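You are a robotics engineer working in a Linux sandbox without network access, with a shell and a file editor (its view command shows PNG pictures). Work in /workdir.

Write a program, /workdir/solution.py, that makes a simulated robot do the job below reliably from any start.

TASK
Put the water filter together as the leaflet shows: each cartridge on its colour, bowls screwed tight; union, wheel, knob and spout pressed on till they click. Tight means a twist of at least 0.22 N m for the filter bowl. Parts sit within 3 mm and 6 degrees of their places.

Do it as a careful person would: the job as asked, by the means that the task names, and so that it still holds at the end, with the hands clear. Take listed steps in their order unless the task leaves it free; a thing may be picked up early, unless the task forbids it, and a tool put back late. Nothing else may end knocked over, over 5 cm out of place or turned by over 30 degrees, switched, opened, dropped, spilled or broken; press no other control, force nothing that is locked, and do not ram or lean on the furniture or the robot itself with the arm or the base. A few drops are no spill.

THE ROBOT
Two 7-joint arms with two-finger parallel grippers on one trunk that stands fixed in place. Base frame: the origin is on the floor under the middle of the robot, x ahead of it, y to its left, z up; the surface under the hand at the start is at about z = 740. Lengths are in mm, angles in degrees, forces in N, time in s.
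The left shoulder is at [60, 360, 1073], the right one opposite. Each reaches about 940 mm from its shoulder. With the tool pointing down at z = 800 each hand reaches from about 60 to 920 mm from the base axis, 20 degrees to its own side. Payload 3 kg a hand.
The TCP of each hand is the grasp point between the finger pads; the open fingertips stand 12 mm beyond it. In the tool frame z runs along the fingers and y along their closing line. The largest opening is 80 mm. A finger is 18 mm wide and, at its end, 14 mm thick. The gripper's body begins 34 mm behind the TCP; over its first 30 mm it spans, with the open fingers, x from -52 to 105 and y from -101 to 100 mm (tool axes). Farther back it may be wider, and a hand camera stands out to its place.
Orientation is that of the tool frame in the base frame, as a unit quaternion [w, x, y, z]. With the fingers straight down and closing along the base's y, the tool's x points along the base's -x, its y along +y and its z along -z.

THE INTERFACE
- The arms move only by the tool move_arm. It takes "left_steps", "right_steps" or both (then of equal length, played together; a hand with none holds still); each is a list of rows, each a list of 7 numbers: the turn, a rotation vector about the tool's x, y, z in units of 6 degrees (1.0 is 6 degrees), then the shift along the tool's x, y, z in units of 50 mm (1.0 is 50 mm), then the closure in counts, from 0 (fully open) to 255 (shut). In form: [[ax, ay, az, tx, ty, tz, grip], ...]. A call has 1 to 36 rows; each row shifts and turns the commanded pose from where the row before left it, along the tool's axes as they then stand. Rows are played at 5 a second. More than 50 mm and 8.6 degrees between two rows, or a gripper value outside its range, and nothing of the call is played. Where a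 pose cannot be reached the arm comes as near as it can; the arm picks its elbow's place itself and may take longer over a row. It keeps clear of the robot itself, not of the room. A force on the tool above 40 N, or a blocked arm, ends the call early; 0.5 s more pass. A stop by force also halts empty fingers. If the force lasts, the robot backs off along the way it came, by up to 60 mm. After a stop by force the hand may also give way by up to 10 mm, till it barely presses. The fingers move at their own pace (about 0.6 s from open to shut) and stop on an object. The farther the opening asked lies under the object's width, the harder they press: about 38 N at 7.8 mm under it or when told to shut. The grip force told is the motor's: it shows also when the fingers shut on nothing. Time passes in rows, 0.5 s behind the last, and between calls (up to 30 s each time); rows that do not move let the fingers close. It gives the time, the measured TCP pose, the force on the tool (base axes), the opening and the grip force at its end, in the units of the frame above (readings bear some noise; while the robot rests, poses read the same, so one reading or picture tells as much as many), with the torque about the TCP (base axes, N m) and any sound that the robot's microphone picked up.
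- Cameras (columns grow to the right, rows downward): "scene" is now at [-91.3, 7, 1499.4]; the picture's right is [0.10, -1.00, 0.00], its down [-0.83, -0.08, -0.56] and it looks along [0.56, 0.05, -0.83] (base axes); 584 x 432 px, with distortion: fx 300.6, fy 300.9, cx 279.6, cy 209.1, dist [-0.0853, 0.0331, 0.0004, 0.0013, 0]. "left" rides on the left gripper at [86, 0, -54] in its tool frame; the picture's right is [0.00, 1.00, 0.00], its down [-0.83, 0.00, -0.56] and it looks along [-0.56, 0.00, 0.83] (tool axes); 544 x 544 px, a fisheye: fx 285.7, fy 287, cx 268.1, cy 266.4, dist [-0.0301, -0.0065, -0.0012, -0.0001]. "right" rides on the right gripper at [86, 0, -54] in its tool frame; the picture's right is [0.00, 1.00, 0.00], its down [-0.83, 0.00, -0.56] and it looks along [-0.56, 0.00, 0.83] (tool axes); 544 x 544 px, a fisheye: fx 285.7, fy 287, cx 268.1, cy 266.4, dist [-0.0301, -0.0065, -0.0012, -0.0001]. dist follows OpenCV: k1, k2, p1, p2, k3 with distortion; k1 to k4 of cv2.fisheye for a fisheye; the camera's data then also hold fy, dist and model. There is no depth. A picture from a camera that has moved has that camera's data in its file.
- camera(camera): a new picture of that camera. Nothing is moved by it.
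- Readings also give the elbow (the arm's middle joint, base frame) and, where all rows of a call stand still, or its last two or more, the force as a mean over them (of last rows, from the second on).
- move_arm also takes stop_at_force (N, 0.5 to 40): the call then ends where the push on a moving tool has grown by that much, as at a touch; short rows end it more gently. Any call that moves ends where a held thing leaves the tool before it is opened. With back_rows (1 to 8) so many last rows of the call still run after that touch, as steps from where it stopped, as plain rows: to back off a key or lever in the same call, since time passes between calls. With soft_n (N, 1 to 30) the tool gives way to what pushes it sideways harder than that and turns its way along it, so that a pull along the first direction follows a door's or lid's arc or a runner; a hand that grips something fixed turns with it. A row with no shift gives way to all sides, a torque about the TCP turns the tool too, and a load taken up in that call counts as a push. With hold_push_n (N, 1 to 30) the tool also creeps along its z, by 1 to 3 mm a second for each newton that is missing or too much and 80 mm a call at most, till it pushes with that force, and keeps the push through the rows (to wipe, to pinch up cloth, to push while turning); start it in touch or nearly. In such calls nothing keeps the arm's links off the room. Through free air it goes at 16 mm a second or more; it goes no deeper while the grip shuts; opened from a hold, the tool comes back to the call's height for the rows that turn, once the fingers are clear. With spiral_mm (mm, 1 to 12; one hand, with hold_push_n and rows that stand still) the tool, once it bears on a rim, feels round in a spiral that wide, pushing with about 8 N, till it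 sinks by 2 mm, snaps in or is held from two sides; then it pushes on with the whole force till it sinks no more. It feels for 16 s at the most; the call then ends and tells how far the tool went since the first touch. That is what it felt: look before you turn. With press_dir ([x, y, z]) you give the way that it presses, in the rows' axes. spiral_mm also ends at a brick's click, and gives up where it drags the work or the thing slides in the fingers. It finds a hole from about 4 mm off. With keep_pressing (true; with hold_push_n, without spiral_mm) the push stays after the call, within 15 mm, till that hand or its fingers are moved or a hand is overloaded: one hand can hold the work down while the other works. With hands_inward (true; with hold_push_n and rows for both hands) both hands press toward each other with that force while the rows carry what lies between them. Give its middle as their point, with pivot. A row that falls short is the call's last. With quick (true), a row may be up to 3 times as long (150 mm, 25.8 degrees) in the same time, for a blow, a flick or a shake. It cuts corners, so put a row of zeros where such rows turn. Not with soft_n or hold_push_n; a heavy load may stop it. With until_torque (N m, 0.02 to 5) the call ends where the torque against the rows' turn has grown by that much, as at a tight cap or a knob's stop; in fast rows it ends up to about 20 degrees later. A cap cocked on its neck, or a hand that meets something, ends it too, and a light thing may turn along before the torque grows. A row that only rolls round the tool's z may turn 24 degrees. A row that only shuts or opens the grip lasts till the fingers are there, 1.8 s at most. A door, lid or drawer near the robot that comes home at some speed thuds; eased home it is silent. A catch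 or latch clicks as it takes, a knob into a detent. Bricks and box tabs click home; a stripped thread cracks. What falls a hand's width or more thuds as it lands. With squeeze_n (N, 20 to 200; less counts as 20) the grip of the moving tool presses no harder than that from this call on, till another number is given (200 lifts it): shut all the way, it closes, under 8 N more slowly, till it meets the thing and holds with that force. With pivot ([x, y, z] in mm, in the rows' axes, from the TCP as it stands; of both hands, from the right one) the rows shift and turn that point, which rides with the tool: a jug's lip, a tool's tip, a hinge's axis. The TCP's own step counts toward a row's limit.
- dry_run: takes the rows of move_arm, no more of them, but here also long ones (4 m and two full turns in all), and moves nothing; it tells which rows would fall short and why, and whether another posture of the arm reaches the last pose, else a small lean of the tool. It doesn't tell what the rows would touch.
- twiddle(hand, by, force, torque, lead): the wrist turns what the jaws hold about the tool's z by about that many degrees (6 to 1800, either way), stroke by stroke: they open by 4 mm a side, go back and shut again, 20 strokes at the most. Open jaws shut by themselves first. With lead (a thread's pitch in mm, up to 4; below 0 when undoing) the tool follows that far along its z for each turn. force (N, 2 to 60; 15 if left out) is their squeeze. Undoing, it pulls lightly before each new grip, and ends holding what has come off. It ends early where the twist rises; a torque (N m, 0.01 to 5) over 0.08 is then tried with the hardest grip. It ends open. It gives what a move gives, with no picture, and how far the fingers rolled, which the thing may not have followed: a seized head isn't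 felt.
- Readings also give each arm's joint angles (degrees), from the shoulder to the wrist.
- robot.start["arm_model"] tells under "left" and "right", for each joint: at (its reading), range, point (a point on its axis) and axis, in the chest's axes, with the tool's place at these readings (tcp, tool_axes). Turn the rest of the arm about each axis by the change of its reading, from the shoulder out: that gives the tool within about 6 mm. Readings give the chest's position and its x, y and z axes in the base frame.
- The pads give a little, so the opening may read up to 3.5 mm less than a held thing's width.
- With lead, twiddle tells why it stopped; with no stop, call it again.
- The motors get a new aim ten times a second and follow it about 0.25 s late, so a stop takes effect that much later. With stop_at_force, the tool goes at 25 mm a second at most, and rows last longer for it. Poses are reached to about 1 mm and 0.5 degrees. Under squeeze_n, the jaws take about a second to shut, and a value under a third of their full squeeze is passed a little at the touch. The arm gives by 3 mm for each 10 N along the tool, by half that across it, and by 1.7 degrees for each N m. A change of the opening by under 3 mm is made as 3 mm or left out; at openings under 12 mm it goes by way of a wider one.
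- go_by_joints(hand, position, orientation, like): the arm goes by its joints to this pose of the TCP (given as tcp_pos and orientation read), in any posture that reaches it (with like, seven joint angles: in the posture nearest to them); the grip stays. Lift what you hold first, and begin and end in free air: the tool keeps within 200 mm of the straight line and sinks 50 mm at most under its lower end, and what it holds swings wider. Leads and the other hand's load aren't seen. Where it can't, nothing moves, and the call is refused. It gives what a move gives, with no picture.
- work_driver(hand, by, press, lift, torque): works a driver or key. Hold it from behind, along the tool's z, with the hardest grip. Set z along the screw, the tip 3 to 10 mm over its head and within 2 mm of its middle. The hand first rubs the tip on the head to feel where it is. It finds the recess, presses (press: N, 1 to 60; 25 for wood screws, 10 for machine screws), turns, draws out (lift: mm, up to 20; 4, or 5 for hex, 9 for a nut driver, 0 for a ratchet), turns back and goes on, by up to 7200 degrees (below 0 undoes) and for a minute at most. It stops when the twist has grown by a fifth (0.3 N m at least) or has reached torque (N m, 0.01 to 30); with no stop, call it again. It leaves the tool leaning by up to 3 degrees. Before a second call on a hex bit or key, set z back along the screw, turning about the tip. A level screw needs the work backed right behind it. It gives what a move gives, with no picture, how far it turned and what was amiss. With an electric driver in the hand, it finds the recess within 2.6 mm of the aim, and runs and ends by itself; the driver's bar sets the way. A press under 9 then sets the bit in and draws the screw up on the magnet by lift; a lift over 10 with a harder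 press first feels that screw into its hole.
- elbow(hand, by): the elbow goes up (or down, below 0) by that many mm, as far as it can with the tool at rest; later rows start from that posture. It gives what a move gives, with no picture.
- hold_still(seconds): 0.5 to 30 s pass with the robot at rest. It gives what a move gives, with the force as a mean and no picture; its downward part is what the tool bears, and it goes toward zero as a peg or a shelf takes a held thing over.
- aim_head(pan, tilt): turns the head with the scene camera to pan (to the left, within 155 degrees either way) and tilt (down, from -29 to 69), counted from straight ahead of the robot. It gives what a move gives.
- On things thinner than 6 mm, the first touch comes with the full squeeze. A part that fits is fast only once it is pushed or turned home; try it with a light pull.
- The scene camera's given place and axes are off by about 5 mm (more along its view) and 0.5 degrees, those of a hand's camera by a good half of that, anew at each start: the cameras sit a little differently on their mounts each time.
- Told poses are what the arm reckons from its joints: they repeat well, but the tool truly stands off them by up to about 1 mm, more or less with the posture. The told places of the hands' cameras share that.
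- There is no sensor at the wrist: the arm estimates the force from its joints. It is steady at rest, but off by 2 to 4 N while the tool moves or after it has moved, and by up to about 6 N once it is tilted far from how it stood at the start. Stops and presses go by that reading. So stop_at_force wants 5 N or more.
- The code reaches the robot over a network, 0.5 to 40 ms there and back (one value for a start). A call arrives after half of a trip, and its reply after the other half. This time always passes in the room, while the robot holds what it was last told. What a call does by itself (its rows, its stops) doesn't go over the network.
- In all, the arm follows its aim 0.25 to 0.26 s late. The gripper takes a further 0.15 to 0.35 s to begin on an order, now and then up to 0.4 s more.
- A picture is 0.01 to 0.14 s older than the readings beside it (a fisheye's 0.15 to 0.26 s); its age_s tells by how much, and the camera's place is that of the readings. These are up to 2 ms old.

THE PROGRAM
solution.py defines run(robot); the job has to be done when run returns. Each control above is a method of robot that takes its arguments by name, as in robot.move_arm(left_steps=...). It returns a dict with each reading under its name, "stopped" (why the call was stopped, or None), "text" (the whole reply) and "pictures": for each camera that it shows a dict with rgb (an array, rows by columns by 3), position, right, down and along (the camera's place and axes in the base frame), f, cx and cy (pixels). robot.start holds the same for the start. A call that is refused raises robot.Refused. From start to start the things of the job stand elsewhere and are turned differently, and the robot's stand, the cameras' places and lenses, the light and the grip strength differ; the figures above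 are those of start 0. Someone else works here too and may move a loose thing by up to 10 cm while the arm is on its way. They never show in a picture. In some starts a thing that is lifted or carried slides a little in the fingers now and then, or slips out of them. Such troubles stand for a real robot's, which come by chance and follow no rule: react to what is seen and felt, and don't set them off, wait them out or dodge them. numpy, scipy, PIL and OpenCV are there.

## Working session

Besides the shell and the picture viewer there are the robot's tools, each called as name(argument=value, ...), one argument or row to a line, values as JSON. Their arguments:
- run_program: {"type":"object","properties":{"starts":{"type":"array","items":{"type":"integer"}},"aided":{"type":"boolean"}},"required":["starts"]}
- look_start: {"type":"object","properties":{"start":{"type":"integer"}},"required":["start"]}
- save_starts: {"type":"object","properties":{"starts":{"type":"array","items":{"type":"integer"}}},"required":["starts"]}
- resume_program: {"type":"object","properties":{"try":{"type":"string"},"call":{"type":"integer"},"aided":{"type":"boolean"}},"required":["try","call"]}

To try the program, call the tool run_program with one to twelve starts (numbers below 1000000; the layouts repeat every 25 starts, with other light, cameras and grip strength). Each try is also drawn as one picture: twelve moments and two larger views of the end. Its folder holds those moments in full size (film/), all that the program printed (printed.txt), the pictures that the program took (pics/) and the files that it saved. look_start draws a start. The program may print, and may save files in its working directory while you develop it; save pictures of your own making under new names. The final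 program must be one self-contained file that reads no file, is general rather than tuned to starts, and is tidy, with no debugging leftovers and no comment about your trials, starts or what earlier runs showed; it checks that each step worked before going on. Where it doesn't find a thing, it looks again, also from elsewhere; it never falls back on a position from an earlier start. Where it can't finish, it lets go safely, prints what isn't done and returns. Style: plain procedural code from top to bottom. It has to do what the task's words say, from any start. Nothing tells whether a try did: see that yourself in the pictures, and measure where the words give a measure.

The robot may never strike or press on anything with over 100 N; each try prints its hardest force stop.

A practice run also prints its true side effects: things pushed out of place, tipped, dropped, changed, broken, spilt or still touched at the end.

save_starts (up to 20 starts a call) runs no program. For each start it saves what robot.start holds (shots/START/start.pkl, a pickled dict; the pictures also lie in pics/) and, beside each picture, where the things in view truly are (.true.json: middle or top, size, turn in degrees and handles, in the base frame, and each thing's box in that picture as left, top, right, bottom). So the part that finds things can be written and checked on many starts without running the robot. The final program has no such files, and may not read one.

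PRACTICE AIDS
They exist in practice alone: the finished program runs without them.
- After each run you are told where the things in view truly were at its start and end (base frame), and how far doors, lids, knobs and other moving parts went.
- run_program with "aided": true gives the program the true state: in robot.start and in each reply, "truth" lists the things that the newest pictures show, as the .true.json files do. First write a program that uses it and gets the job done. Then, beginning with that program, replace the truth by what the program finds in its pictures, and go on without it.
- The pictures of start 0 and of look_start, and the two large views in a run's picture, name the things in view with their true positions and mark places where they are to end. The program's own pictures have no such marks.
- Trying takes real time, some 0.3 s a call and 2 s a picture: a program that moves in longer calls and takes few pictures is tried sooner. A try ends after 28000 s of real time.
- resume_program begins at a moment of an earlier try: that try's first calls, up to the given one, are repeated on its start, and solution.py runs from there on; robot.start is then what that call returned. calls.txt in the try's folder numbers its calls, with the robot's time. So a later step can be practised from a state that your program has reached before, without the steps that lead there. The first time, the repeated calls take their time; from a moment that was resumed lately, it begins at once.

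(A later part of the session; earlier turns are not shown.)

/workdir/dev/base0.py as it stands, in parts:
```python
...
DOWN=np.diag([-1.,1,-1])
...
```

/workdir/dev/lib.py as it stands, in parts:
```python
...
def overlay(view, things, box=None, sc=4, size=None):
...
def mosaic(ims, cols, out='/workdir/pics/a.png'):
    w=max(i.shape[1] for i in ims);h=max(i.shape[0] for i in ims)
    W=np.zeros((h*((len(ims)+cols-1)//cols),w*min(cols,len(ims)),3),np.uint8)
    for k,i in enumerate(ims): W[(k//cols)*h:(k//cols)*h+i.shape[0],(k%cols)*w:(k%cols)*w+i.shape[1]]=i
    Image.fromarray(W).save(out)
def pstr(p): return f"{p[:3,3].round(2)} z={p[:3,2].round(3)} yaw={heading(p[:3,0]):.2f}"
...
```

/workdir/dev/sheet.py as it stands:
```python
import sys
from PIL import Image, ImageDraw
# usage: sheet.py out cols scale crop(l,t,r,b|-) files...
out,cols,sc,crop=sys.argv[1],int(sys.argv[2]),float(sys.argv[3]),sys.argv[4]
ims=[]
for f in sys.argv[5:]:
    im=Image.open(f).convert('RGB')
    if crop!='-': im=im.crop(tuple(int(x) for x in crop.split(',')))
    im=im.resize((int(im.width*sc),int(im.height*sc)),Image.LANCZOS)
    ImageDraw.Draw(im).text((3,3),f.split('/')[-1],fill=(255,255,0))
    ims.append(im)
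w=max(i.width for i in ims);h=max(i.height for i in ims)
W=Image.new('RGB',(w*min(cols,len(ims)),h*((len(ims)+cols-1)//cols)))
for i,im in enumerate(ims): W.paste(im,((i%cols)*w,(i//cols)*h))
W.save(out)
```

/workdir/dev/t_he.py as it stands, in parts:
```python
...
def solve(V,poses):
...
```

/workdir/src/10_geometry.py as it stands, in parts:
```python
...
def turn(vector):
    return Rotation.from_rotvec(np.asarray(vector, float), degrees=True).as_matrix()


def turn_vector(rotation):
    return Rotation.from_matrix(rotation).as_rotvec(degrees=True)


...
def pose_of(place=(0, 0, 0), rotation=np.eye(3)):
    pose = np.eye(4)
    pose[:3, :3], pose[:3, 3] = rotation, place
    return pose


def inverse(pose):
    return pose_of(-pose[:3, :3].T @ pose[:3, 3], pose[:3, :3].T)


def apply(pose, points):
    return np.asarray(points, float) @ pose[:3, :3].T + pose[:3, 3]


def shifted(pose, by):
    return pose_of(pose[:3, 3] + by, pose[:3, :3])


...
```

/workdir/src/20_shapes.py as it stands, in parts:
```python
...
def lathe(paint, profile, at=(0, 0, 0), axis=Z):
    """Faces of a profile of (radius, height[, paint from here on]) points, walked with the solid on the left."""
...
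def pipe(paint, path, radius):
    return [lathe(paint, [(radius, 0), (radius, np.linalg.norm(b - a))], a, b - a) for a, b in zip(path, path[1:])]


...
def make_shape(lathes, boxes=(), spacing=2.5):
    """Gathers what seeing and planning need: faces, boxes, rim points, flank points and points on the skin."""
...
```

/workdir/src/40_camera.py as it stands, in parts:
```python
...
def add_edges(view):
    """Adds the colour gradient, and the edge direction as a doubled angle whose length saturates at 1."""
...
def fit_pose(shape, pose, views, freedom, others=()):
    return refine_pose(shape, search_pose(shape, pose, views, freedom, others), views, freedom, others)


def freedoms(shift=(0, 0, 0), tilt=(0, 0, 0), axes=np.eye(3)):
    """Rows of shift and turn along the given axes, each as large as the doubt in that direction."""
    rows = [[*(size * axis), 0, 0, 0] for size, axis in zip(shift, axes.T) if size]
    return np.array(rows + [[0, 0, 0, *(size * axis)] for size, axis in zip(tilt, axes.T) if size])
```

View /workdir/pics/a.png

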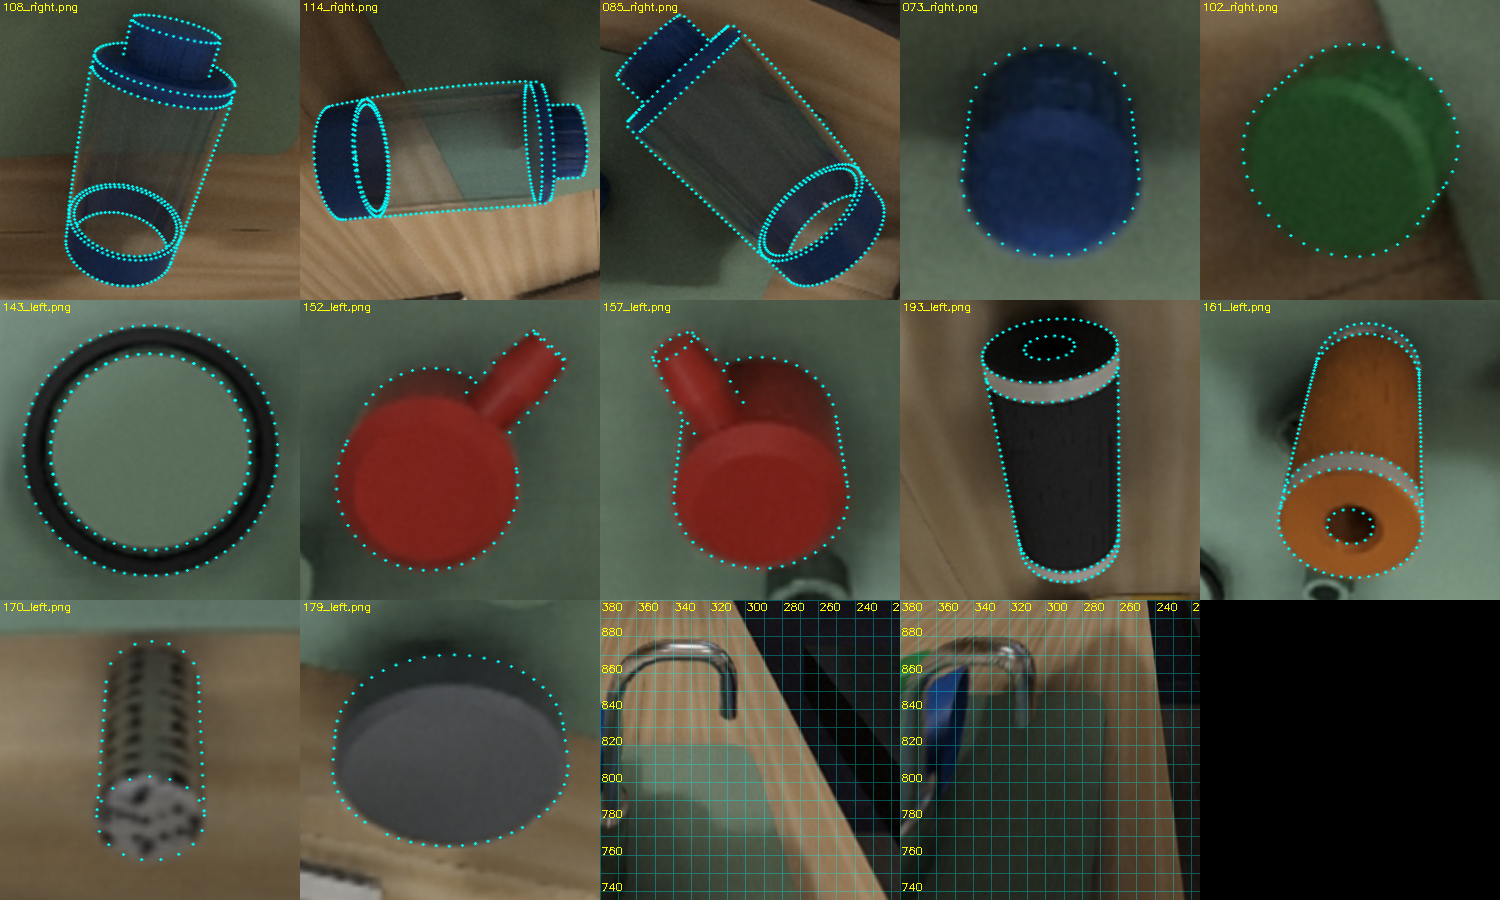

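```bash
cd /workdir; cat > src/30_kit.py <<'E'
# ---------------------------------------------------------------------------
# The kit. Each part stands along its z, with its origin under its middle.
# ---------------------------------------------------------------------------

TABLE = 740.0
TRAY_TOP = TABLE + 8
PLATE = 35.0
NECKS = [(-92, 32), (0, 32), (92, 32)]
INLET, WHEEL_PIN, KNOB_PIN, SOCKET = (-124, -40), (-46, -40), (46, -40), (124, -40)
CARTRIDGES = ["cream", "black", "orange"]


def box(low, high, paint):
    return np.array(low, float), np.array(high, float), paint


def base_shape():
    flush, lathes = PLATE + 0.1, []
    for (x, y), paint in zip(NECKS, CARTRIDGES):
        lathes.append(lathe("white", [(24.3, PLATE), (24.3, 53.4), (20.4, 53.4), (20.4, flush, paint), (5.8, flush),
                                      (5.8, 58), (0, 58)], (x, y, 0)))
        lathes.append(lathe("white", [(7, flush), (5.7, flush, paint), (0, flush)], (x - 8, y - 40, 0)))
    lathes.append(lathe("white", [(18, PLATE), (16.85, PLATE, "red"), (16.85, 46), (12.85, 46, "white"), (12.85, 56.8),
                                  (7.35, 56.8), (7.35, PLATE)], (*INLET, 0)))
    for pin, paint in ((WHEEL_PIN, "green"), (KNOB_PIN, "blue")):
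        lathes.append(lathe("white", [(12, PLATE), (10.85, PLATE, paint), (10.85, 40.6), (3.8, 40.6, "grey"),
                                      (3.8, 51.5), (0, 51.5)], (*pin, 0)))
    lathes.append(lathe("metal", [(11.6, PLATE), (11.6, 60), (6.95, 60), (6.95, PLATE)], (*SOCKET, 0)))
    return make_shape(lathes, [box((-150, -70, 0), (150, 70, PLATE - 0.1), "white")])


def cap(paint, radius, height, chamfer):
    return lathe(paint, [(0, 0), (radius, 0), (radius, height - chamfer), (radius - chamfer, height), (0, height)])


def cartridge_shape(paint):
    return make_shape([lathe(paint, [(7.5, 0), (18.5, 0), (18.5, 1.4, "white"), (18.5, 7.4, paint), (18.5, 77.6, "white"),
                                     (18.5, 83.6, paint), (18.5, 85), (7.5, 85), (7.5, 0)])])


def spout_shape():
    rise = [(0, -26 + 26 * np.cos(a), 98 + 26 * np.sin(a)) for a in np.radians(np.arange(0, 91, 15))]
    fall = [(0, -51 + 15 * np.cos(a), 109 + 15 * np.sin(a)) for a in np.radians(np.arange(90, 181, 22.5))]
    foot = lathe("metal", [(0, 0), (5.5, 0), (5.5, 20), (8.5, 20), (8.5, 24), (5.5, 24)])
    return make_shape([foot] + pipe("metal", np.array([(0, 0, 24), *rise, *fall, (0, -66, 86)]), 5.4))


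SHAPES = {
    "base": base_shape(),
    "seal": make_shape([lathe("black", [(26.5 + 2.6 * np.sin(a), 2.5 - 2.6 * np.cos(a))
                                        for a in np.radians(np.arange(0, 361, 45))])]),
    **{paint: cartridge_shape(paint) for paint in CARTRIDGES},
    "disc": make_shape([lathe("grey", [(0, 0), (6, 0), (6, 12.5), (21, 12.5), (21, 20.5), (19.5, 22), (0, 22)])]),
    "bowl": make_shape([lathe("blue", [(25.6, 0), (28.4, 0), (28.4, 18), (25.6, 18), (25.6, 0)]),
                        lathe("glass", [(28.5, 18), (28.5, 93)]),
                        lathe("blue", [(0, 93), (28.4, 93), (28.4, 98.5), (17.2, 98.5), (17.2, 114.4), (0, 114.4)])]),
    "strainer": make_shape([lathe("metal", [(0, 0), (6.9, 0), (6.9, 33), (0, 33)])]),
    "union": make_shape([cap("red", 16.9, 31.5, 2.8),
                         lathe("red", [(5.4, 16), (5.4, 26), (4.4, 34), (0, 34)], (0, 0, 23), -X)]),
    "wheel": make_shape([cap("green", 15.9, 17, 1.5)]),
    "knob": make_shape([cap("blue", 12.6, 22, 1.5)]),
    "spout": spout_shape(),
}


def hand_boxes(width):
    """The gripper in its tool frame: fingers first, then body, connector, camera and wrist."""
    half = width / 2
    fingers = [box((-9, half, -6), (9, half + 14, 12), "black"), box((-10.5, half + 5, -14), (10.5, half + 20, -6), "white"),
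               box((-10.5, half + 10, -35), (10.5, half + 27, -14), "white")]
    fingers += [box((low[0], -high[1], low[2]), (high[0], -low[1], high[2]), paint) for low, high, paint in fingers]
    return fingers + [box((-20, -102, -60), (20, 102, -34), "white"), box((-27, -102, -115), (27, 102, -60), "white"),
                      box((-54, -18, -80), (-20, 18, -43), "black"), box((70, -18, -84), (109, 18, -47), "black"),
                      box((27, -8, -100), (80, 8, -68), "black"), box((-46, -46, -270), (46, 46, -100), "white"),
                      box((-85, -85, -162), (0, 0, -116), "white")]


E
cat > dev/exp0.py <<'E'
# experiment helpers
import sys; sys.path.insert(0,'/workdir/dev')
from lib import *
S={'grip':{'left':0,'right':0},'fix':{'left':np.eye(4),'right':np.eye(4)}}
LOG=open('log.txt','a')
def log(*a): print(*a,file=LOG,flush=True)
def call(name,**kw):
    r=getattr(S['robot'],name)(**kw); S['r']=r; return r
def tool(h):
    q=S['r'][h+'_orientation']; return pose_of(S['r'][h+'_tcp_pos'],Rotation.from_quat([*q[1:],q[0]]).as_matrix())
def rows_to(a,b,grip,mm=40,deg=8):
    rv=turn_vector(a[:3,:3].T@b[:3,:3]); d=b[:3,3]-a[:3,3]
    n=max(1,int(np.ceil(max(np.linalg.norm(d)/mm,np.linalg.norm(rv)/deg)))); rows=[]
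    for i in range(n):
        R=a[:3,:3]@turn(rv*i/n); rows.append([float(x) for x in (*(rv/n/6),*(R.T@d/n/50),grip)])
    return rows
def extra(r): return {k:v for k,v in r.items() if not k.startswith(('left_','right_','chest','head','left j','right j')) and k not in('text','pictures','truth','time_s','stopped')}
def go(h,*goals,mm=40,deg=8,rest=0,tag='',**kw):
    a=tool(h); rows=[]
    for b in goals: rows+=rows_to(a,b,S['grip'][h],mm,deg); a=b
    rows+=[[0]*6+[S['grip'][h]]]*rest
    for i in range(0,len(rows),36):
        r=call('move_arm',**{h+'_steps':rows[i:i+36]},**kw)
        if r['stopped']: break
    p=tool(h)
    if tag or r['stopped']: log(tag,h,'at',p[:3,3].round(1),'err',(p[:3,3]-b[:3,3]).round(1),'F',r[h+'_wrist_force'],'T',r[h+'_wrist_torque'],'w',r[h+'_width'],r[h+'_grasp_force'],'t',r['time_s'],r['stopped'],extra(r))
    return r
def grip(h,w,**kw):
    S['grip'][h]=float(np.clip(255*(1-w/80),0,255)); return go(h,tool(h),rest=2,tag=f'grip{w}',**kw)
def hand_shape(w): return {'faces':np.zeros((0,11)),'boxes':hand_boxes(w+0)[:7],'middle':np.zeros(3),'radius':1e4}
def look(h):
    r=S['robot'].camera(camera=h); p=r['pictures'][h]; v=dict(p)
    v['told']=pose_of(p['position'],Rotation.from_matrix(np.array([p['right'],p['down'],p['along']]).T).as_matrix()); v['pose']=v['told']@S['fix'][h]
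    yy,xx=np.mgrid[:544,:544]; c=(np.hypot(xx-p['cx'],yy-p['cy'])<285); c[:3]=0;c[:,:3]=0;c[:,-3:]=0; v['clear']=c.astype(np.float32)
    v['tool']=tool(h); v['hand']=(hand_shape(S['r'][h+'_width']),v['tool']); add_edges(v); v['name']=h; return v
def tp(p,yaw=0,tilt=0): return pose_of(p,turn(Z*yaw)@turn(Y*tilt)@DOWN)
def campose(c,yaw=0,tilt=0):
    R=tp(c,yaw,tilt)[:3,:3]; return pose_of(np.array(c)-R@[86,0,-54],R)
def truth(name):
    return [t for t in S['robot'].start['truth'] if t['name']==name]
def calibrate(h,B,yaws):
    import t_he
    V=[];P=[]
    for yaw in yaws:
        go(h,campose(B[:3,3]+turn(Z*yaw)@[-70,0,240],yaw,10),rest=4); v=look(h)
        p,m=fit_pose(SHAPES['base'],B,[v],freedoms((3,3,3),(.5,.5,.7)),[v['hand']]); V.append(v);P.append(p)
    import io,contextlib
    with contextlib.redirect_stdout(LOG): S['fix'][h]=t_he.solve(V,P)
    for v in V: v['pose']=v['told']@S['fix'][h]
    return fit_pose(SHAPES['base'],B,V,freedoms((2,2,0),(0,0,1)))[0]
def save(n='state'): pickle.dump({k:v for k,v in S.items() if k not in('robot','r')},open(f'/workdir/dev/{n}.pkl','wb'))
def begin(robot,n=None):
    if n: S.update(pickle.load(open(f'/workdir/dev/{n}.pkl','rb')))
    S['robot']=robot; S['r']=robot.start
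def snap(v,things,name): Image.fromarray(overlay(v,things,size=400)).save(name+'.png')
def measure(h,kind,guess,yaw=0,free=None,dist=140):
    c=apply(guess,SHAPES[kind]['middle']); top=apply(guess,SHAPES[kind]['skin'][:,:3])[:,2].max()
    cp=campose([*(c[:2]-turn(Z*yaw)[:2,0]*25),top+dist],yaw)
    t=tool(h); zz=max(t[2,3],cp[2,3],910)
    go(h,pose_of([*t[:2,3],zz],t[:3,:3]),pose_of([*cp[:2,3],zz],cp[:3,:3]),cp,rest=4); v=look(h)
    p,m=fit_pose(SHAPES[kind],guess,[v],freedoms((2,2,0)) if free is None else free,[v['hand']]); log('measure',kind,pstr(p),round(m,2))
    return p
def inhand(h,kind,rel,tag):
    v=look(h); p,m=fit_pose(SHAPES[kind],v['tool']@rel,[v],freedoms((1,.4,1),(.5,1.5,0),v['tool'][:3,:3]),[v['hand']])
    d=inverse(rel)@inverse(v['tool'])@p; log('inhand',kind,'d(tool)',(rel[:3,:3]@d[:3,3]).round(2),(rel[:3,:3]@turn_vector(d[:3,:3])).round(2),round(m,2))
    snap(v,[(SHAPES[kind],p)],tag); return v,inverse(v['tool'])@p
E
cat > solution.py <<'E'
import sys; sys.path.insert(0,'/workdir/dev')
from exp0 import *
def run(robot):
    begin(robot)
    B=pose_of([470,67,740],turn(Z*9))
    go('left',tp([450,400,1060])); go('right',tp([480,0,1060]))
    S['Br']=calibrate('right',B,(90,45,0,-30)); go('right',tp([450,-300,1060]))
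    S['B']=B=calibrate('left',B,(-90,-45,0,30)); save()
    h='left'
    for i,(y,w) in enumerate((([417,287],57),([502,289],55),([587,291],53))):
        p=measure(h,'seal',pose_of([*y,755.6]))
        grip(h,68)
        g=tp(p[:3,3]+[0,0,11]); go(h,shifted(g,Z*40),shifted(g,Z*8)); go(h,g,mm=5,tag='down')
        grip(h,w); rel=inverse(tool(h))@p
        go(h,shifted(g,Z*12),mm=4,rest=3,tag='lift'); inhand(h,'seal',rel,f'seal{i}a')
        seat=B@pose_of([*NECKS[i],PLATE]); g=tp(seat[:3,3]+[0,0,11])
        go(h,shifted(tool(h),Z*110),shifted(g,Z*90),shifted(g,Z*32),rest=4)
        v,rel2=inhand(h,'seal',rel,f'seal{i}b')
        B2,m=fit_pose(SHAPES['base'],B,[v],freedoms((1,1,.3),(0,0,.3)),[v['hand'],(SHAPES['seal'],v['tool']@rel2)]); log('base',pstr(B2),m)
        go(h,shifted(g,Z*1.5),mm=3,stop_at_force=6,tag='seat'); go(h,tool(h),rest=3); look(h)
        grip(h,66); go(h,shifted(tool(h),Z*30),shifted(g,[0,0,70]),rest=3); look(h)
    save()
E
```

```text
(no output)
```

run_program(
  starts=[1],
  aided=true,
)

```text
start 1: the program ran to its end; ended at 90 s after 67 calls; force stops 0; side effects: none; picture: runs/007_start1/film.png
truly, at the start (base frame, mm): filter base middle [470.0, 67.0, 770.0], turned 9.0 degrees; bowl seal middle [417.0, 287.0, 758.0], turned -88.0 degrees; sediment cartridge middle [502.0, 465.0, 790.0], turned 139.0 degrees; centring disc middle [415.0, 365.0, 760.0], turned -88.0 degrees; bowl seal middle [502.0, 289.0, 758.0], turned -88.0 degrees; carbon cartridge middle [624.0, 464.0, 790.0], turned -88.0 degrees; centring disc middle [326.0, 362.0, 759.0], turned 43.0 degrees; bowl seal middle [587.0, 291.0, 758.0], turned -88.0 degrees; mineral cartridge middle [421.0, 477.0, 790.0], turned -47.0 degrees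; centring disc middle [561.0, 360.0, 759.0], turned 86.0 degrees; inlet strainer middle [514.0, 354.0, 764.0], turned 76.0 degrees; filter bowl middle [353.0, -234.0, 776.0], turned 35.0 degrees; filter bowl middle [488.0, -389.0, 776.0], turned -147.0 degrees; filter bowl middle [596.0, -289.0, 777.0], turned 74.0 degrees; hose union middle [341.0, 455.0, 764.0], turned 109.0 degrees; month wheel middle [504.0, -283.0, 756.0], turned -133.0 degrees
truly, at the end (base frame, mm): filter base middle [470.0, 67.0, 770.0], turned 9.0 degrees; bowl seal middle [416.0, 286.0, 758.0], turned -88.0 degrees; sediment cartridge middle [501.0, 464.0, 790.0], turned 139.0 degrees; centring disc middle [414.0, 364.0, 760.0], turned -89.0 degrees; bowl seal middle [500.0, 287.0, 758.0], turned -88.0 degrees; carbon cartridge middle [623.0, 463.0, 790.0], turned -88.0 degrees; centring disc middle [325.0, 362.0, 759.0], turned 43.0 degrees; bowl seal middle [586.0, 290.0, 758.0], turned -96.0 degrees; mineral cartridge middle [420.0, 476.0, 790.0], turned -47.0 degrees; centring disc middle [561.0, 359.0, 759.0], turned 86.0 degrees; inlet strainer middle [513.0, 353.0, 764.0], turned 75.0 degrees; filter bowl middle [353.0, -234.0, 776.0], turned 35.0 degrees; filter bowl middle [488.0, -389.0, 776.0], turned -147.0 degrees; filter bowl middle [596.0, -289.0, 777.0], turned 74.0 degrees; hose union middle [340.0, 455.0, 764.0], turned 109.0 degrees; month wheel middle [504.0, -283.0, 756.0], turned -133.0 degrees
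```

```bash
cd /workdir/runs/007_start1; cut -c1-200 log.txt; python3 ../../dev/sheet.py ../../pics/a.png 3 0.8 - seal0a.png seal1a.png seal2a.png
```

```text
[  1.65  -1.47   4.86   0.09   0.34   0.11 468.84  64.17   8.48]
[0.08 0.1  0.16 0.16 0.14 0.02] [ 0.    0.    0.04 -1.7   1.73  0.  ]
[ -2.7    0.48   3.1    0.08   0.04   0.04 470.61  65.2    8.67]
[0.07 0.09 0.15 0.14 0.23 0.02] [-0.   -0.    0.02 -3.26 -0.02  0.  ]
measure seal [418.87 285.81 755.6 ] z=[0. 0. 1.] yaw=0.00 0.44
grip68 left at [477.6 286.9 845.5] err [0. 0. 0.] F [-1.1, -0.3, 1.7] T [0.0, -0.33, -0.06] w 68.0 0.0 t 34.1 None {}
down left at [419.2 286.  766.1] err [ 0.3  0.2 -0.5] F [-1.0, 0.5, 2.4] T [-0.01, -0.07, 0.1] w 68.0 0.1 t 36.1 None {}
grip57 left at [419.3 286.  766.2] err [0.1 0.  0.1] F [-1.0, 0.5, 2.3] T [-0.01, -0.07, 0.09] w 57.0 35.8 t 37.8 stopped in row 3 (left hand): the held thing left the tool; the commanded pose is now 
lift left at [418.8 286.1 778.4] err [-0.1  0.3 -0.2] F [-0.4, 0.1, -0.9] T [0.05, -0.07, -0.07] w 57.3 0.2 t 39.7 None {}
inhand seal d(tool) [1.24 0.18 3.38] [ 0.03  2.8  -0.  ] 0.28
inhand seal d(tool) [ 0.34 -0.48  1.96] [ 0.24 -0.41  0.  ] 0.15
base [471.5   64.82 739.63] z=[0. 0. 1.] yaw=8.66 0.6293034749072989
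seat left at [375.3  83.1 787.8] err [ 0.5 -0.1  0.3] F [-0.3, 0.4, 2.6] T [0.01, -0.12, 0.14] w 57.3 0.0 t 46.2 None {}
grip66 left at [375.2  83.4 787.9] err [-0.1  0.2  0. ] F [-0.1, 0.1, 2.0] T [0.05, -0.05, 0.06] w 66.3 0.0 t 49.1 None {}
measure seal [502.84 287.61 755.6 ] z=[0. 0. 1.] yaw=0.00 0.47
grip68 left at [562.7 288.8 846.4] err [ 0.  -0.1  0. ] F [-1.1, 1.3, 1.9] T [-0.03, -0.14, 0.09] w 66.3 0.0 t 55.3 None {}
down left at [503.1 287.9 766.5] err [ 0.3  0.3 -0.1] F [-0.3, 1.0, 2.1] T [-0.11, -0.08, 0.01] w 66.3 0.1 t 57.3 None {}
grip55 left at [503.2 287.9 766.6] err [0.1 0.  0.1] F [-0.3, 1.1, 2.1] T [-0.09, -0.08, 0.0] w 57.4 13.8 t 58.6 None {}
lift left at [503.1 286.8 771.5] err [ 0.3 -0.8 -7.1] F [0.3, 1.7, 1.2] T [0.01, -0.08, 0.02] w 53.7 1.1 t 59.3 stopped in row 2 (left hand): the held thing left the tool; the commanded pose is now th
inhand seal d(tool) [-1.94 -0.09  2.65] [-0.55 -1.2  -0.  ] 0.51
inhand seal d(tool) [ 0.38 -0.17  1.52] [ 0.04  0.07 -0.  ] 0.13
base [471.6   64.68 739.97] z=[0. 0. 1.] yaw=8.59 0.6105799015246024
seat left at [466.1  96.6 787.8] err [ 0.3 -0.4  0.3] F [-1.5, 0.7, 1.1] T [0.07, -0.21, 0.07] w 53.5 0.2 t 65.6 None {}
grip66 left at [466.1  96.6 787.8] err [ 0.  -0.1  0. ] F [-1.4, 0.7, 1.0] T [0.07, -0.21, 0.07] w 65.5 0.1 t 68.5 None {}
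measure seal [587.52 289.49 755.6 ] z=[0. 0. 1.] yaw=0.00 0.42
grip68 left at [648.4 291.4 846.3] err [0.  0.  0.1] F [-0.7, 1.2, 1.2] T [-0.03, -0.21, 0.05] w 68.5 0.0 t 74.7 None {}
down left at [587.8 290.2 766.4] err [ 0.3  0.7 -0.2] F [-0.6, 1.1, 2.0] T [0.0, -0.04, 0.1] w 68.5 0.0 t 76.7 None {}
grip53 left at [587.7 290.2 766.4] err [-0.1  0.   0. ] F [-0.5, 1.1, 1.9] T [0.0, -0.04, 0.1] w 57.0 28.7 t 78.2 None {}
lift left at [587.8 289.2 773.4] err [ 0.3 -0.3 -5.2] F [-0.9, -0.3, 1.5] T [0.15, -0.23, 0.0] w 50.9 1.9 t 79.1 stopped in row 3 (left hand): the held thing left the tool; the commanded pose is now t
inhand seal d(tool) [-0.89 -0.78  0.8 ] [-0.16 -1.49 -0.  ] 0.39
inhand seal d(tool) [ 1.1   0.08 -0.86] [-0.06 -4.19 -0.  ] 0.15
base [471.51  64.73 739.89] z=[0. 0. 1.] yaw=8.65 0.7111490930715297
seat left at [557.3 111.2 787.4] err [ 0.5  0.3 -0.1] F [-1.6, 0.5, 2.1] T [-0.06, -0.16, 0.05] w 52.6 0.0 t 85.4 None {}
grip66 left at [557.3 111.2 787.4] err [0.1 0.  0. ] F [-1.5, 0.6, 2.1] T [-0.05, -0.16, 0.06] w 65.5 0.1 t 88.2 None {}
```

View /workdir/pics/a.png

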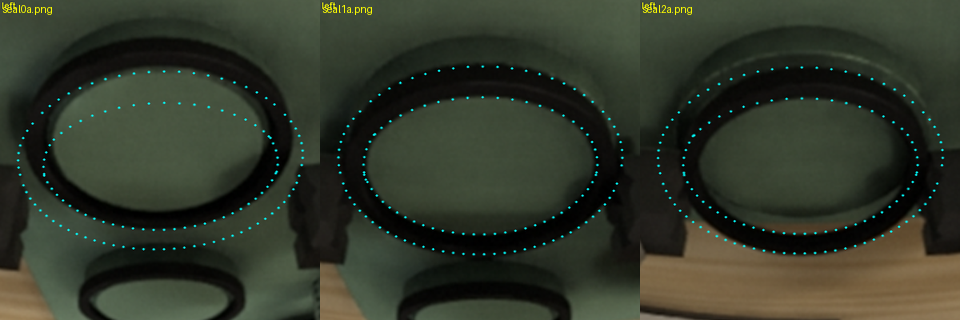

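```bash
cd /workdir; grep -n camera runs/007_start1/calls.txt | head -10 | tr '\n' ';'; cat >> dev/exp0.py <<'E'
def place_over(h,kind,rel,seat_in_base,lift,tag,yaw=0,tilt=0):
    # hover, measure base and part in one picture, return the tool's goal
    B=S['B']; seat=B@seat_in_base
    R=tp([0,0,0],yaw,tilt)[:3,:3]; g=pose_of(seat[:3,3]-R@rel[:3,3],R)
    t=tool(h); zz=max(t[2,3],g[2,3]+lift,S.get('safe',860)+abs(rel[2,3]))
    go(h,pose_of([*t[:2,3],zz],t[:3,:3]),pose_of([*g[:2,3],zz],R),shifted(g,Z*lift),rest=4,mm=30)
    v,rel2=inhand(h,kind,rel,tag)
    B2,m=fit_pose(SHAPES['base'],B,[v],freedoms((1,1,.3),(0,0,.3)),[v['hand'],(SHAPES[kind],v['tool']@rel2)]+S.get('on',[])); log('base',pstr(B2),round(m,2))
    S['B']=B2=pose_of([*B2[:2,3],740],B2[:3,:3]); seat=B2@seat_in_base
    return pose_of(seat[:3,3]-R@rel2[:3,3],R),rel2
def pick(h,kind,guess,dz,w0,w1,yaw=0,tilt=0,**kw):
    p=measure(h,kind,guess,yaw); grip(h,w0)
    g=tp(p[:3,3]+[0,0,dz],yaw,tilt); go(h,shifted(g,Z*45),shifted(g,Z*8)); go(h,g,mm=5,tag='down')
    grip(h,w1,**kw); rel=inverse(tool(h))@p
    go(h,shifted(g,Z*20),mm=6,tag='lift'); return rel
E
cat > solution.py <<'E'
import sys; sys.path.insert(0,'/workdir/dev')
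from exp0 import *
def run(robot):
    begin(robot,'state'); S['grip']={'left':0,'right':0}
    h='left'; B=S['B']
    for i,(y,w) in enumerate((([417,287],56.5),([502,289],55),([587,291],53.5))):
        p=measure(h,'seal',pose_of([*y,755.6]))
        grip(h,66)
        g=tp(p[:3,3]+[0,0,12.3]); go(h,shifted(g,Z*40),shifted(g,Z*8)); go(h,g,mm=5,tag='down')
        for k in range(4):
            r=grip(h,w)
            if r[h+'_grasp_force']<6: break
            grip(h,64); go(h,shifted(tool(h),Z*.8),tag='up')
        rel=inverse(tool(h))@p
        go(h,shifted(tool(h),Z*12),mm=3,rest=3,tag='lift'); inhand(h,'seal',rel,f'seal{i}a')
        S['safe']=840
        g,rel=place_over(h,'seal',rel,pose_of([*NECKS[i],PLATE]),30,f'seal{i}b')
        go(h,shifted(g,Z*11),mm=3,stop_at_force=6,tag='seat',rest=3); look(h)
        go(h,shifted(g,Z*1),mm=3,stop_at_force=6,tag='seat',rest=3); look(h)
        grip(h,66); go(h,shifted(tool(h),Z*30),rest=3); look(h)
    S['safe']=845
    for i,(kind,xy) in enumerate((('cream',[502,465]),('black',[624,464]),('orange',[421,477]))):
        rel=pick(h,kind,pose_of([*xy,748]),76,52,0)
        g,rel=place_over(h,kind,rel,pose_of([*NECKS[i],PLATE]),35,f'cart{i}')
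        for z in (20,15,8,0,-3,-6):
            r=go(h,shifted(g,Z*z),mm=3,stop_at_force=8,tag=f'ins{z}')
            if r['stopped']: break
        grip(h,52); go(h,shifted(tool(h),Z*30),rest=3); look(h); S['safe']=870
    for i,xyz in enumerate(([415,365,749],[326,362,748],[561,360,748])):
        rel=pick(h,'disc',pose_of(xyz),22,56,0,tilt=10*(i==1))
        g,rel=place_over(h,'disc',rel,pose_of([*NECKS[i],PLATE+85-12.5]),25,f'disc{i}')
        for z in (10,5,0,-3,-6):
            r=go(h,shifted(g,Z*z),mm=3,stop_at_force=8,tag=f'ins{z}')
            if r['stopped']: break
        grip(h,56); go(h,shifted(tool(h),Z*30),rest=3); look(h)
    save('state2')
E
sed -i "s/    R=tp(\[0,0,0\],yaw,tilt)\[:3,:3\]; g=pose_of/    R=turn(Z*yaw)@turn_onto((turn(Z*0)@DOWN@rel[:3,:3])[:,2],Z)@DOWN; g=pose_of/" dev/exp0.py
```

```text
4:4 7.1 s camera;6:6 10.5 s camera;8:8 13.1 s camera;10:10 15.3 s camera;13:13 21.8 s camera;15:15 24.4 s camera;17:17 27.0 s camera;19:19 29.2 s camera;21:21 32.5 s camera;27:27 39.7 s camera;
```

resume_program(
  try="runs/007_start1",
  call=19,
  aided=true,
)

```text
start 1: the program ran to its end; ended at 259 s after 173 calls; force stops 0; side effects: none; picture: runs/008_start1/film.png
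truly, at the start (base frame, mm): filter base middle [470.0, 67.0, 770.0], turned 9.0 degrees; bowl seal middle [417.0, 287.0, 758.0], turned -88.0 degrees; sediment cartridge middle [502.0, 465.0, 790.0], turned 139.0 degrees; centring disc middle [415.0, 365.0, 760.0], turned -88.0 degrees; bowl seal middle [502.0, 289.0, 758.0], turned -88.0 degrees; carbon cartridge middle [624.0, 464.0, 790.0], turned -88.0 degrees; centring disc middle [326.0, 362.0, 759.0], turned 43.0 degrees; bowl seal middle [587.0, 291.0, 758.0], turned -88.0 degrees; mineral cartridge middle [421.0, 477.0, 790.0], turned -47.0 degrees; centring disc middle [561.0, 360.0, 759.0], turned 86.0 degrees; inlet strainer middle [514.0, 354.0, 764.0], turned 76.0 degrees; filter bowl middle [353.0, -234.0, 776.0], turned 35.0 degrees; filter bowl middle [488.0, -389.0, 776.0], turned -147.0 degrees; filter bowl middle [596.0, -289.0, 777.0], turned 74.0 degrees; hose union middle [341.0, 455.0, 764.0], turned 109.0 degrees; month wheel middle [504.0, -283.0, 756.0], turned -133.0 degrees
truly, at the end (base frame, mm): filter base middle [470.0, 67.0, 770.0], turned 9.0 degrees; bowl seal middle [417.0, 287.0, 758.0], turned -88.0 degrees; sediment cartridge middle [374.0, 83.0, 817.0], turned 138.0 degrees; centring disc middle [374.0, 83.0, 859.0], turned -88.0 degrees; bowl seal middle [501.0, 289.0, 758.0], turned -88.0 degrees; carbon cartridge middle [465.0, 97.0, 817.0], turned -88.0 degrees; centring disc middle [464.0, 97.0, 859.0], turned 43.0 degrees; bowl seal middle [587.0, 292.0, 758.0], turned -88.0 degrees; mineral cartridge middle [556.0, 111.0, 817.0], turned -46.0 degrees; centring disc middle [556.0, 111.0, 859.0], turned 86.0 degrees; inlet strainer middle [514.0, 355.0,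 764.0], turned 75.0 degrees; filter bowl middle [353.0, -234.0, 776.0], turned 35.0 degrees; filter bowl middle [488.0, -389.0, 776.0], turned -147.0 degrees; filter bowl middle [596.0, -289.0, 777.0], turned 74.0 degrees; hose union middle [341.0, 456.0, 764.0], turned 109.0 degrees; month wheel middle [504.0, -283.0, 756.0], turned -133.0 degrees
```

```bash
cd /workdir/runs/008_start1; cat > ../../dev/short.sh <<'E'
#!/bin/bash
sed -e 's/ None {}//' -e 's/ T \[[^]]*\]//' -e 's/ left at/ /;s/ right at/ /' -e 's/z=\[0. 0. 1.\]//' -e 's/  */ /g' | cut -c1-${1:-150}
E
chmod +x ../../dev/short.sh; grep -v "^grip6\|^grip5[26] \|^ins[125]" log.txt | ../../dev/short.sh | head -64; python3 ../../dev/sheet.py ../../pics/a.png 5 0.7 - seal0a.png seal1a.png seal2a.png cart0.png disc0.png
```

```text
measure seal [418.81 285.81 755.6 ] yaw=0.00 0.47
down [418.9 285.6 768.5] err [ 0.1 -0.2 0.6] F [-0.8, 0.6, 2.3] w 66.0 0.0 t 35.9
grip56.5 [418.3 285.8 768.5] err [-0.6 0.2 0. ] F [-0.6, 0.8, 2.0] w 57.6 5.4 t 37.2
lift [418.4 285.7 775.1] err [ 0.1 -0.1 -5.4] F [-0.2, 0.5, 0.0] w 55.9 0.0 t 38.1 stopped in row 3 (left hand): the held thing left the tool; the com
inhand seal d(tool) [-0.28 -0.44 2.81] [-0.91 -0.92 0.01] 0.62
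inhand seal d(tool) [-0.21 -0.31 2.49] [ 0.2 1.4 -0. ] 0.16
base [471.81 64.89 739.8 ] yaw=8.67 0.62
seat [375.6 82.3 800.7] err [ 0.3 -0.7 -0.7] F [0.4, 1.2, 2.5] w 55.9 0.1 t 44.4
seat [375.5 83.1 791.5] err [0.2 0.1 0.1] F [0.1, 0.0, 2.2] w 55.9 0.1 t 46.4
measure seal [503.62 288.24 755.6 ] yaw=0.00 0.45
down [503.8 288.5 767.9] err [0.2 0.3 0. ] F [-0.5, 0.9, 2.0] w 66.0 0.2 t 56.4
grip55 [503.3 288.5 767.7] err [-0.5 0. -0.2] F [-0.7, 1.2, 0.8] w 57.1 14.2 t 58.1
up [503.3 288.3 768.9] err [ 0. -0.2 0.4] F [-1.3, 0.8, 0.2] w 64.2 0.0 t 60.1
grip55 [503.3 288.3 768.9] err [0. 0. 0.] F [-1.3, 0.8, 0.2] w 57.1 13.8 t 61.8
up [503.3 288.3 768.9] err [ 0. 0. -0.8] F [-1.2, 0.8, 0.3] w 64.2 0.1 t 64.0
grip55 [503.3 288.3 768.9] err [0. 0. 0.] F [-1.3, 0.8, 0.3] w 57.1 13.3 t 65.7
up [503.2 288.2 769.9] err [-0.1 -0.1 0.2] F [-1.6, 1.0, -0.2] w 64.2 0.2 t 68.0
grip55 [503.1 288.2 769.9] err [-0.1 0. 0. ] F [-1.6, 1.0, -0.2] w 57.1 13.3 t 69.7
up [503.1 288.5 770.8] err [0. 0.3 0.1] F [-1.9, 1.2, -0.7] w 64.0 0.1 t 71.9
lift [503.7 288.3 783.2] err [ 0.6 -0.2 0.4] F [-1.7, 0.1, -1.7] w 64.0 0.1 t 73.8
inhand seal d(tool) [2.61 0.12 3.31] [ 0.21 2.05 -0. ] 0.28
inhand seal d(tool) [0.28 0.13 1.71] [0.03 1.62 0. ] 0.15
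base [471.82 64.56 740. ] yaw=8.60 0.63
seat [467.3 96.3 802.2] err [ 0.5 -0. -0.7] F [-1.1, 1.3, 0.8] w 64.0 0.1 t 80.4
seat [467.5 96.3 793.1] err [ 0.7 -0. 0.2] F [-1.5, 1.4, 0.8] w 64.0 0.0 t 82.3
measure seal [588.65 290.6 755.6 ] yaw=0.00 0.46
down [589.1 291.1 768.2] err [0.4 0.5 0.3] F [-1.1, 1.0, 1.4] w 67.0 0.1 t 91.8
grip53.5 [589. 291.2 767.9] err [-0.1 0.1 -0.3] F [-1.1, 1.0, 1.3] w 57.0 21.5 t 93.1
up [589.1 291.2 768.9] err [0.1 0. 0.2] F [-1.2, 0.8, 0.1] w 64.0 0.1 t 95.1
grip53.5 [589. 291.2 768.9] err [-0.1 0. 0. ] F [-1.3, 0.8, 0.2] w 56.9 23.9 t 96.5
up [589. 291.2 768.9] err [ 0. 0. -0.8] F [-1.3, 0.8, 0.2] w 63.9 0.0 t 98.7
grip53.5 [589. 291.2 768.9] err [0. 0. 0.] F [-1.2, 0.7, 0.2] w 56.9 24.6 t 100.2
up [588.9 291.2 770.1] err [-0.1 0. 0.4] F [-1.0, 0.6, -0.3] w 63.9 0.1 t 102.2
grip53.5 [589. 291.2 770. ] err [ 0.1 0. -0.1] F [-1.0, 0.6, -0.4] w 56.9 24.3 t 103.5
up [589. 291.2 771. ] err [0. 0. 0.2] F [-1.4, 0.3, -0.2] w 63.8 0.0 t 105.7
lift [588.7 291.2 782.5] err [-0.3 0. -0.5] F [-0.4, 0.7, 1.3] w 63.8 0.0 t 107.7
inhand seal d(tool) [1.65 0.11 1.73] [0.01 2.56 0. ] 0.25
inhand seal d(tool) [ 0.11 0.18 -0.73] [ 0.08 -1.87 -0. ] 0.13
base [471.72 64.84 739.95] yaw=8.68 0.68
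seat [559. 110.4 800.5] err [ 0.7 -0.4 -0.2] F [-1.3, 0.6, 1.6] w 63.8 0.0 t 114.2
seat [558.6 110.4 790.8] err [ 0.3 -0.4 0.1] F [-0.8, 0.7, 1.3] w 63.8 0.1 t 116.2
measure cream [502.4 464.78 748. ] yaw=0.00 0.63
down [502.7 464.4 824.2] err [ 0.3 -0.4 0.2] F [-1.2, 1.3, 2.2] w 51.8 0.1 t 126.0
grip0 [502.8 464.4 824.3] err [0.1 0. 0.1] F [-1.0, 1.3, 2.0] w 36.1 36.8 t 128.0
lift [502.3 465.2 843.9] err [-0.1 0.4 -0.1] F [-1.2, 0.5, 0.1] w 36.1 37.2 t 129.3
inhand cream d(tool) [-0.54 -0.62 -0.06] [0.04 1.2 0. ] 0.53
base [471.09 65.49 740.04] yaw=8.72 0.67
ins8 [374.8 83.2 858.7] err [-0.4 -0.2 -0.5] F [0.0, 0.5, 0.8] w 36.1 36.9 t 138.2
ins0 [375.7 83.7 851.3] err [0.5 0.3 0.1] F [-1.0, 0.4, 1.2] w 36.1 36.7 t 139.3
ins-3 [375.6 83.6 851. ] err [0.4 0.2 2.8] F [-1.2, 0.5, 1.8] w 36.1 36.8 t 140.6 stopped in row 2 (left hand): the force on the tool changed by as mu
measure black [625.8 464.55 748. ] yaw=0.00 0.52
down [626. 463.8 824.3] err [ 0.2 -0.8 0.3] F [-1.0, 0.5, 2.3] w 52.2 0.1 t 151.1
grip0 [626.1 464.6 824. ] err [ 0.1 0.8 -0.3] F [-1.6, 0.2, 3.1] w 37.0 37.5 t 153.1
lift [625. 464.8 844.3] err [-0.8 0.2 0.3] F [-2.1, 0.8, 0.0] w 37.0 37.7 t 154.4
inhand black d(tool) [ 0.9 -0.08 0.43] [-0.12 1.13 0. ] 0.66
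base [471.08 65.19 739.98] yaw=8.75 0.53
ins8 [467.2 97.1 859.5] err [-0.2 0.2 0.1] F [-1.9, 0.5, 1.1] w 37.0 36.8 t 163.5
ins0 [467.4 97.1 851.6] err [-0. 0.2 0.2] F [-1.3, 1.3, 1.3] w 37.0 37.0 t 164.6
ins-3 [467.7 97.3 851.1] err [0.3 0.4 2.7] F [-0.4, 0.8, 2.4] w 37.0 37.0 t 165.9 stopped in row 2 (left hand): the force on the tool changed by as mu
measure orange [421.03 476.74 748. ] yaw=0.00 0.56
down [421.1 476.5 824. ] err [ 0.1 -0.2 0. ] F [-1.8, 0.4, 2.0] w 52.0 0.1 t 176.0
grip0 [421.3 476.6 824.2] err [0.2 0.1 0.2] F [-2.7, -0.5, 1.8] w 36.0 36.9 t 177.5
lift [420.6 476.8 844.3] err [-0.4 0.1 0.3] F [-1.9, 0.8, -0.8] w 36.0 36.8 t 178.8
inhand orange d(tool) [-0.37 -1.08 0.75] [ 0.39 0.95 -0. ] 0.69
```

View /workdir/pics/a.png

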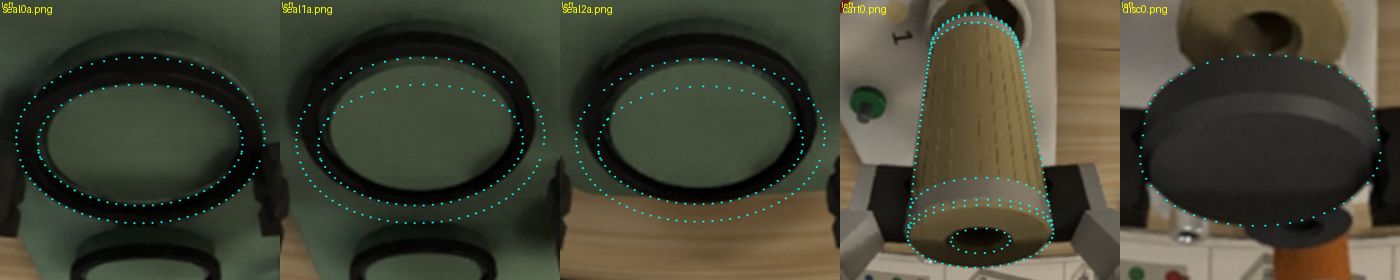

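```bash
cd /workdir
cat > solution.py <<'E'
import sys; sys.path.insert(0,'/workdir/dev')
from exp0 import *
def run(robot):
    begin(robot,'state'); S['grip']={'left':0,'right':0}
    h='left'; B=S['B']; ims=[]
    def shot():
        go(h,tool(h),rest=1); v=look(h); ims.append(cv2.resize(v['rgb'][230:430,150:390],None,fx=1.25,fy=1.25))
    for i,(y,z,w) in enumerate((([417,287],10,54),([502,289],12,52),([587,291],7,54.5))):
        p=measure(h,'seal',pose_of([*y,755.6]))
        grip(h,66)
        g=tp(p[:3,3]+[-.8,0,z]); go(h,shifted(g,Z*40),shifted(g,Z*8)); go(h,g,mm=5,tag='down')
        r=grip(h,w); shot()
        for k,(d,mm) in enumerate(((2,1),(2,1),(3,1),(10,2),(40,30))):
            r=go(h,shifted(tool(h),Z*d),mm=mm,tag='lift'); 
            if k!=0: shot()
    mosaic(ims,5)
E
```

```text
(no output)
```

resume_program(
  try="runs/007_start1",
  call=19,
  aided=true,
)

```text
start 1: the program ran to its end; ended at 89 s after 63 calls; force stops 0; side effects: none; picture: runs/009_start1/film.png
truly, at the start (base frame, mm): filter base middle [470.0, 67.0, 770.0], turned 9.0 degrees; bowl seal middle [417.0, 287.0, 758.0], turned -88.0 degrees; sediment cartridge middle [502.0, 465.0, 790.0], turned 139.0 degrees; centring disc middle [415.0, 365.0, 760.0], turned -88.0 degrees; bowl seal middle [502.0, 289.0, 758.0], turned -88.0 degrees; carbon cartridge middle [624.0, 464.0, 790.0], turned -88.0 degrees; centring disc middle [326.0, 362.0, 759.0], turned 43.0 degrees; bowl seal middle [587.0, 291.0, 758.0], turned -88.0 degrees; mineral cartridge middle [421.0, 477.0, 790.0], turned -47.0 degrees; centring disc middle [561.0, 360.0, 759.0], turned 86.0 degrees; inlet strainer middle [514.0, 354.0, 764.0], turned 76.0 degrees; filter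 bowl middle [353.0, -234.0, 776.0], turned 35.0 degrees; filter bowl middle [488.0, -389.0, 776.0], turned -147.0 degrees; filter bowl middle [596.0, -289.0, 777.0], turned 74.0 degrees; hose union middle [341.0, 455.0, 764.0], turned 109.0 degrees; month wheel middle [504.0, -283.0, 756.0], turned -133.0 degrees
truly, at the end (base frame, mm): filter base middle [470.0, 67.0, 770.0], turned 9.0 degrees; bowl seal middle [417.0, 293.0, 758.0], turned -80.0 degrees; sediment cartridge middle [500.0, 463.0, 790.0], turned 140.0 degrees; centring disc middle [413.0, 361.0, 760.0], turned -89.0 degrees; bowl seal middle [502.0, 286.0, 758.0], turned -82.0 degrees; carbon cartridge middle [621.0, 463.0, 790.0], turned -87.0 degrees; centring disc middle [324.0, 359.0, 759.0], turned 44.0 degrees; bowl seal middle [586.0, 288.0, 759.0], turned -79.0 degrees; mineral cartridge middle [417.0, 530.0, 759.0], turned 2.0 degrees; centring disc middle [560.0, 359.0, 759.0], turned 85.0 degrees; inlet strainer middle [512.0, 352.0, 764.0], turned 77.0 degrees; filter bowl middle [353.0, -234.0, 776.0], turned 35.0 degrees; filter bowl middle [488.0, -389.0, 776.0], turned -147.0 degrees; filter bowl middle [596.0, -289.0, 777.0], turned 74.0 degrees; hose union middle [338.0, 453.0, 764.0], turned 110.0 degrees; month wheel middle [504.0, -283.0, 756.0], turned -133.0 degrees
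```

```bash
cd /workdir/runs/009_start1; grep -v "^grip6" log.txt | ../../dev/short.sh 130
```

```text
measure seal [418.78 285.75 755.6 ] yaw=0.00 0.45
down [418.8 286.3 766.2] err [0.8 0.6 0.6] F [-0.5, 1.3, 1.6] w 66.0 0.0 t 36.0
grip54 [418.8 286.3 766. ] err [ 0. 0. -0.2] F [-0.3, 1.1, 1.6] w 57.1 21.2 t 37.5
lift [418.4 286.4 768.7] err [-0.4 0.1 0.7] F [-1.1, 1.2, 0.2] w 54.4 3.8 t 40.6 stopped in row 2 (left hand): the held thing left
lift [418.3 286.4 770.3] err [-0.1 0. -0.4] F [-0.9, 0.9, 0.0] w 54.0 5.5 t 41.5 stopped in row 2 (left hand): the held thing left
lift [418.4 286.4 772.8] err [ 0.1 0. -0.4] F [-0.2, 1.5, 0.3] w 52.2 1.8 t 43.9 stopped in row 3 (left hand): the held thing left
lift [418.5 286.5 782.6] err [ 0.1 -0.1 -0.2] F [-0.4, 1.0, 0.4] w 53.5 0.1 t 46.9
lift [418. 286.7 822.3] err [-0.4 0.2 -0.3] F [-1.0, 0.9, -0.8] w 53.5 0.0 t 48.7
measure seal [504.08 285.96 755.6 ] yaw=0.00 0.59
down [503.9 285.3 768.1] err [ 0.6 -0.7 0.5] F [-0.2, 0.9, 2.0] w 65.5 0.1 t 56.5
grip52 [503.9 285.2 768.2] err [ 0. -0.1 0.1] F [-0.3, 0.9, 2.0] w 56.9 35.6 t 58.0
lift [504.1 286. 770.4] err [0.2 0.8 0.2] F [-0.4, 1.1, 1.3] w 51.1 1.7 t 59.9 stopped in row 2 (left hand): the held thing left t
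lift [503.8 286.1 772.6] err [-0.3 0.1 0.2] F [-1.4, 0.0, 0.5] w 51.9 0.8 t 60.8
lift [504. 286. 775.7] err [-0.1 -0.1 0.1] F [-1.3, -0.1, 0.5] w 51.8 0.0 t 62.9
lift [503.8 286.4 785.3] err [-0.2 0.3 -0.3] F [-1.5, 0.5, -1.5] w 51.8 0.1 t 65.3
lift [504.1 286.3 824.9] err [ 0.2 -0.1 -0.3] F [-1.3, 0.9, 0.4] w 51.8 0.1 t 67.2
measure seal [588.97 290.18 755.6 ] yaw=0.00 0.49
down [588.3 291.2 762.6] err [0.1 1. 0. ] F [-1.0, 1.0, 2.1] w 65.8 0.0 t 74.7
grip54.5 [588.4 290.3 762.7] err [ 0.1 -0.9 0.1] F [-0.8, 0.6, 1.6] w 57.1 17.2 t 76.4
lift [588.4 290.4 764.6] err [ 0. 0.1 -0.1] F [-0.7, 0.3, 0.8] w 56.9 13.5 t 79.5
lift [588.1 290.4 765.9] err [-0.3 0. -0.7] F [-2.0, 1.2, -1.0] w 54.6 35.9 t 80.8 stopped in row 2 (left hand): the held thing le
lift [588.7 290.4 769.6] err [0.3 0. 0.4] F [-1.5, 1.4, 0.7] w 54.1 0.2 t 83.6 stopped in row 3 (left hand): the held thing left t
lift [588.8 290.6 773.3] err [ 0. 0.2 -6.4] F [-1.9, 0.8, 0.5] w 52.9 1.0 t 85.9 stopped in row 3 (left hand): the held thing left
lift [588.3 290. 813.1] err [-0.7 -0.4 -0.3] F [-0.6, 1.6, -0.4] w 52.9 0.1 t 87.8
```

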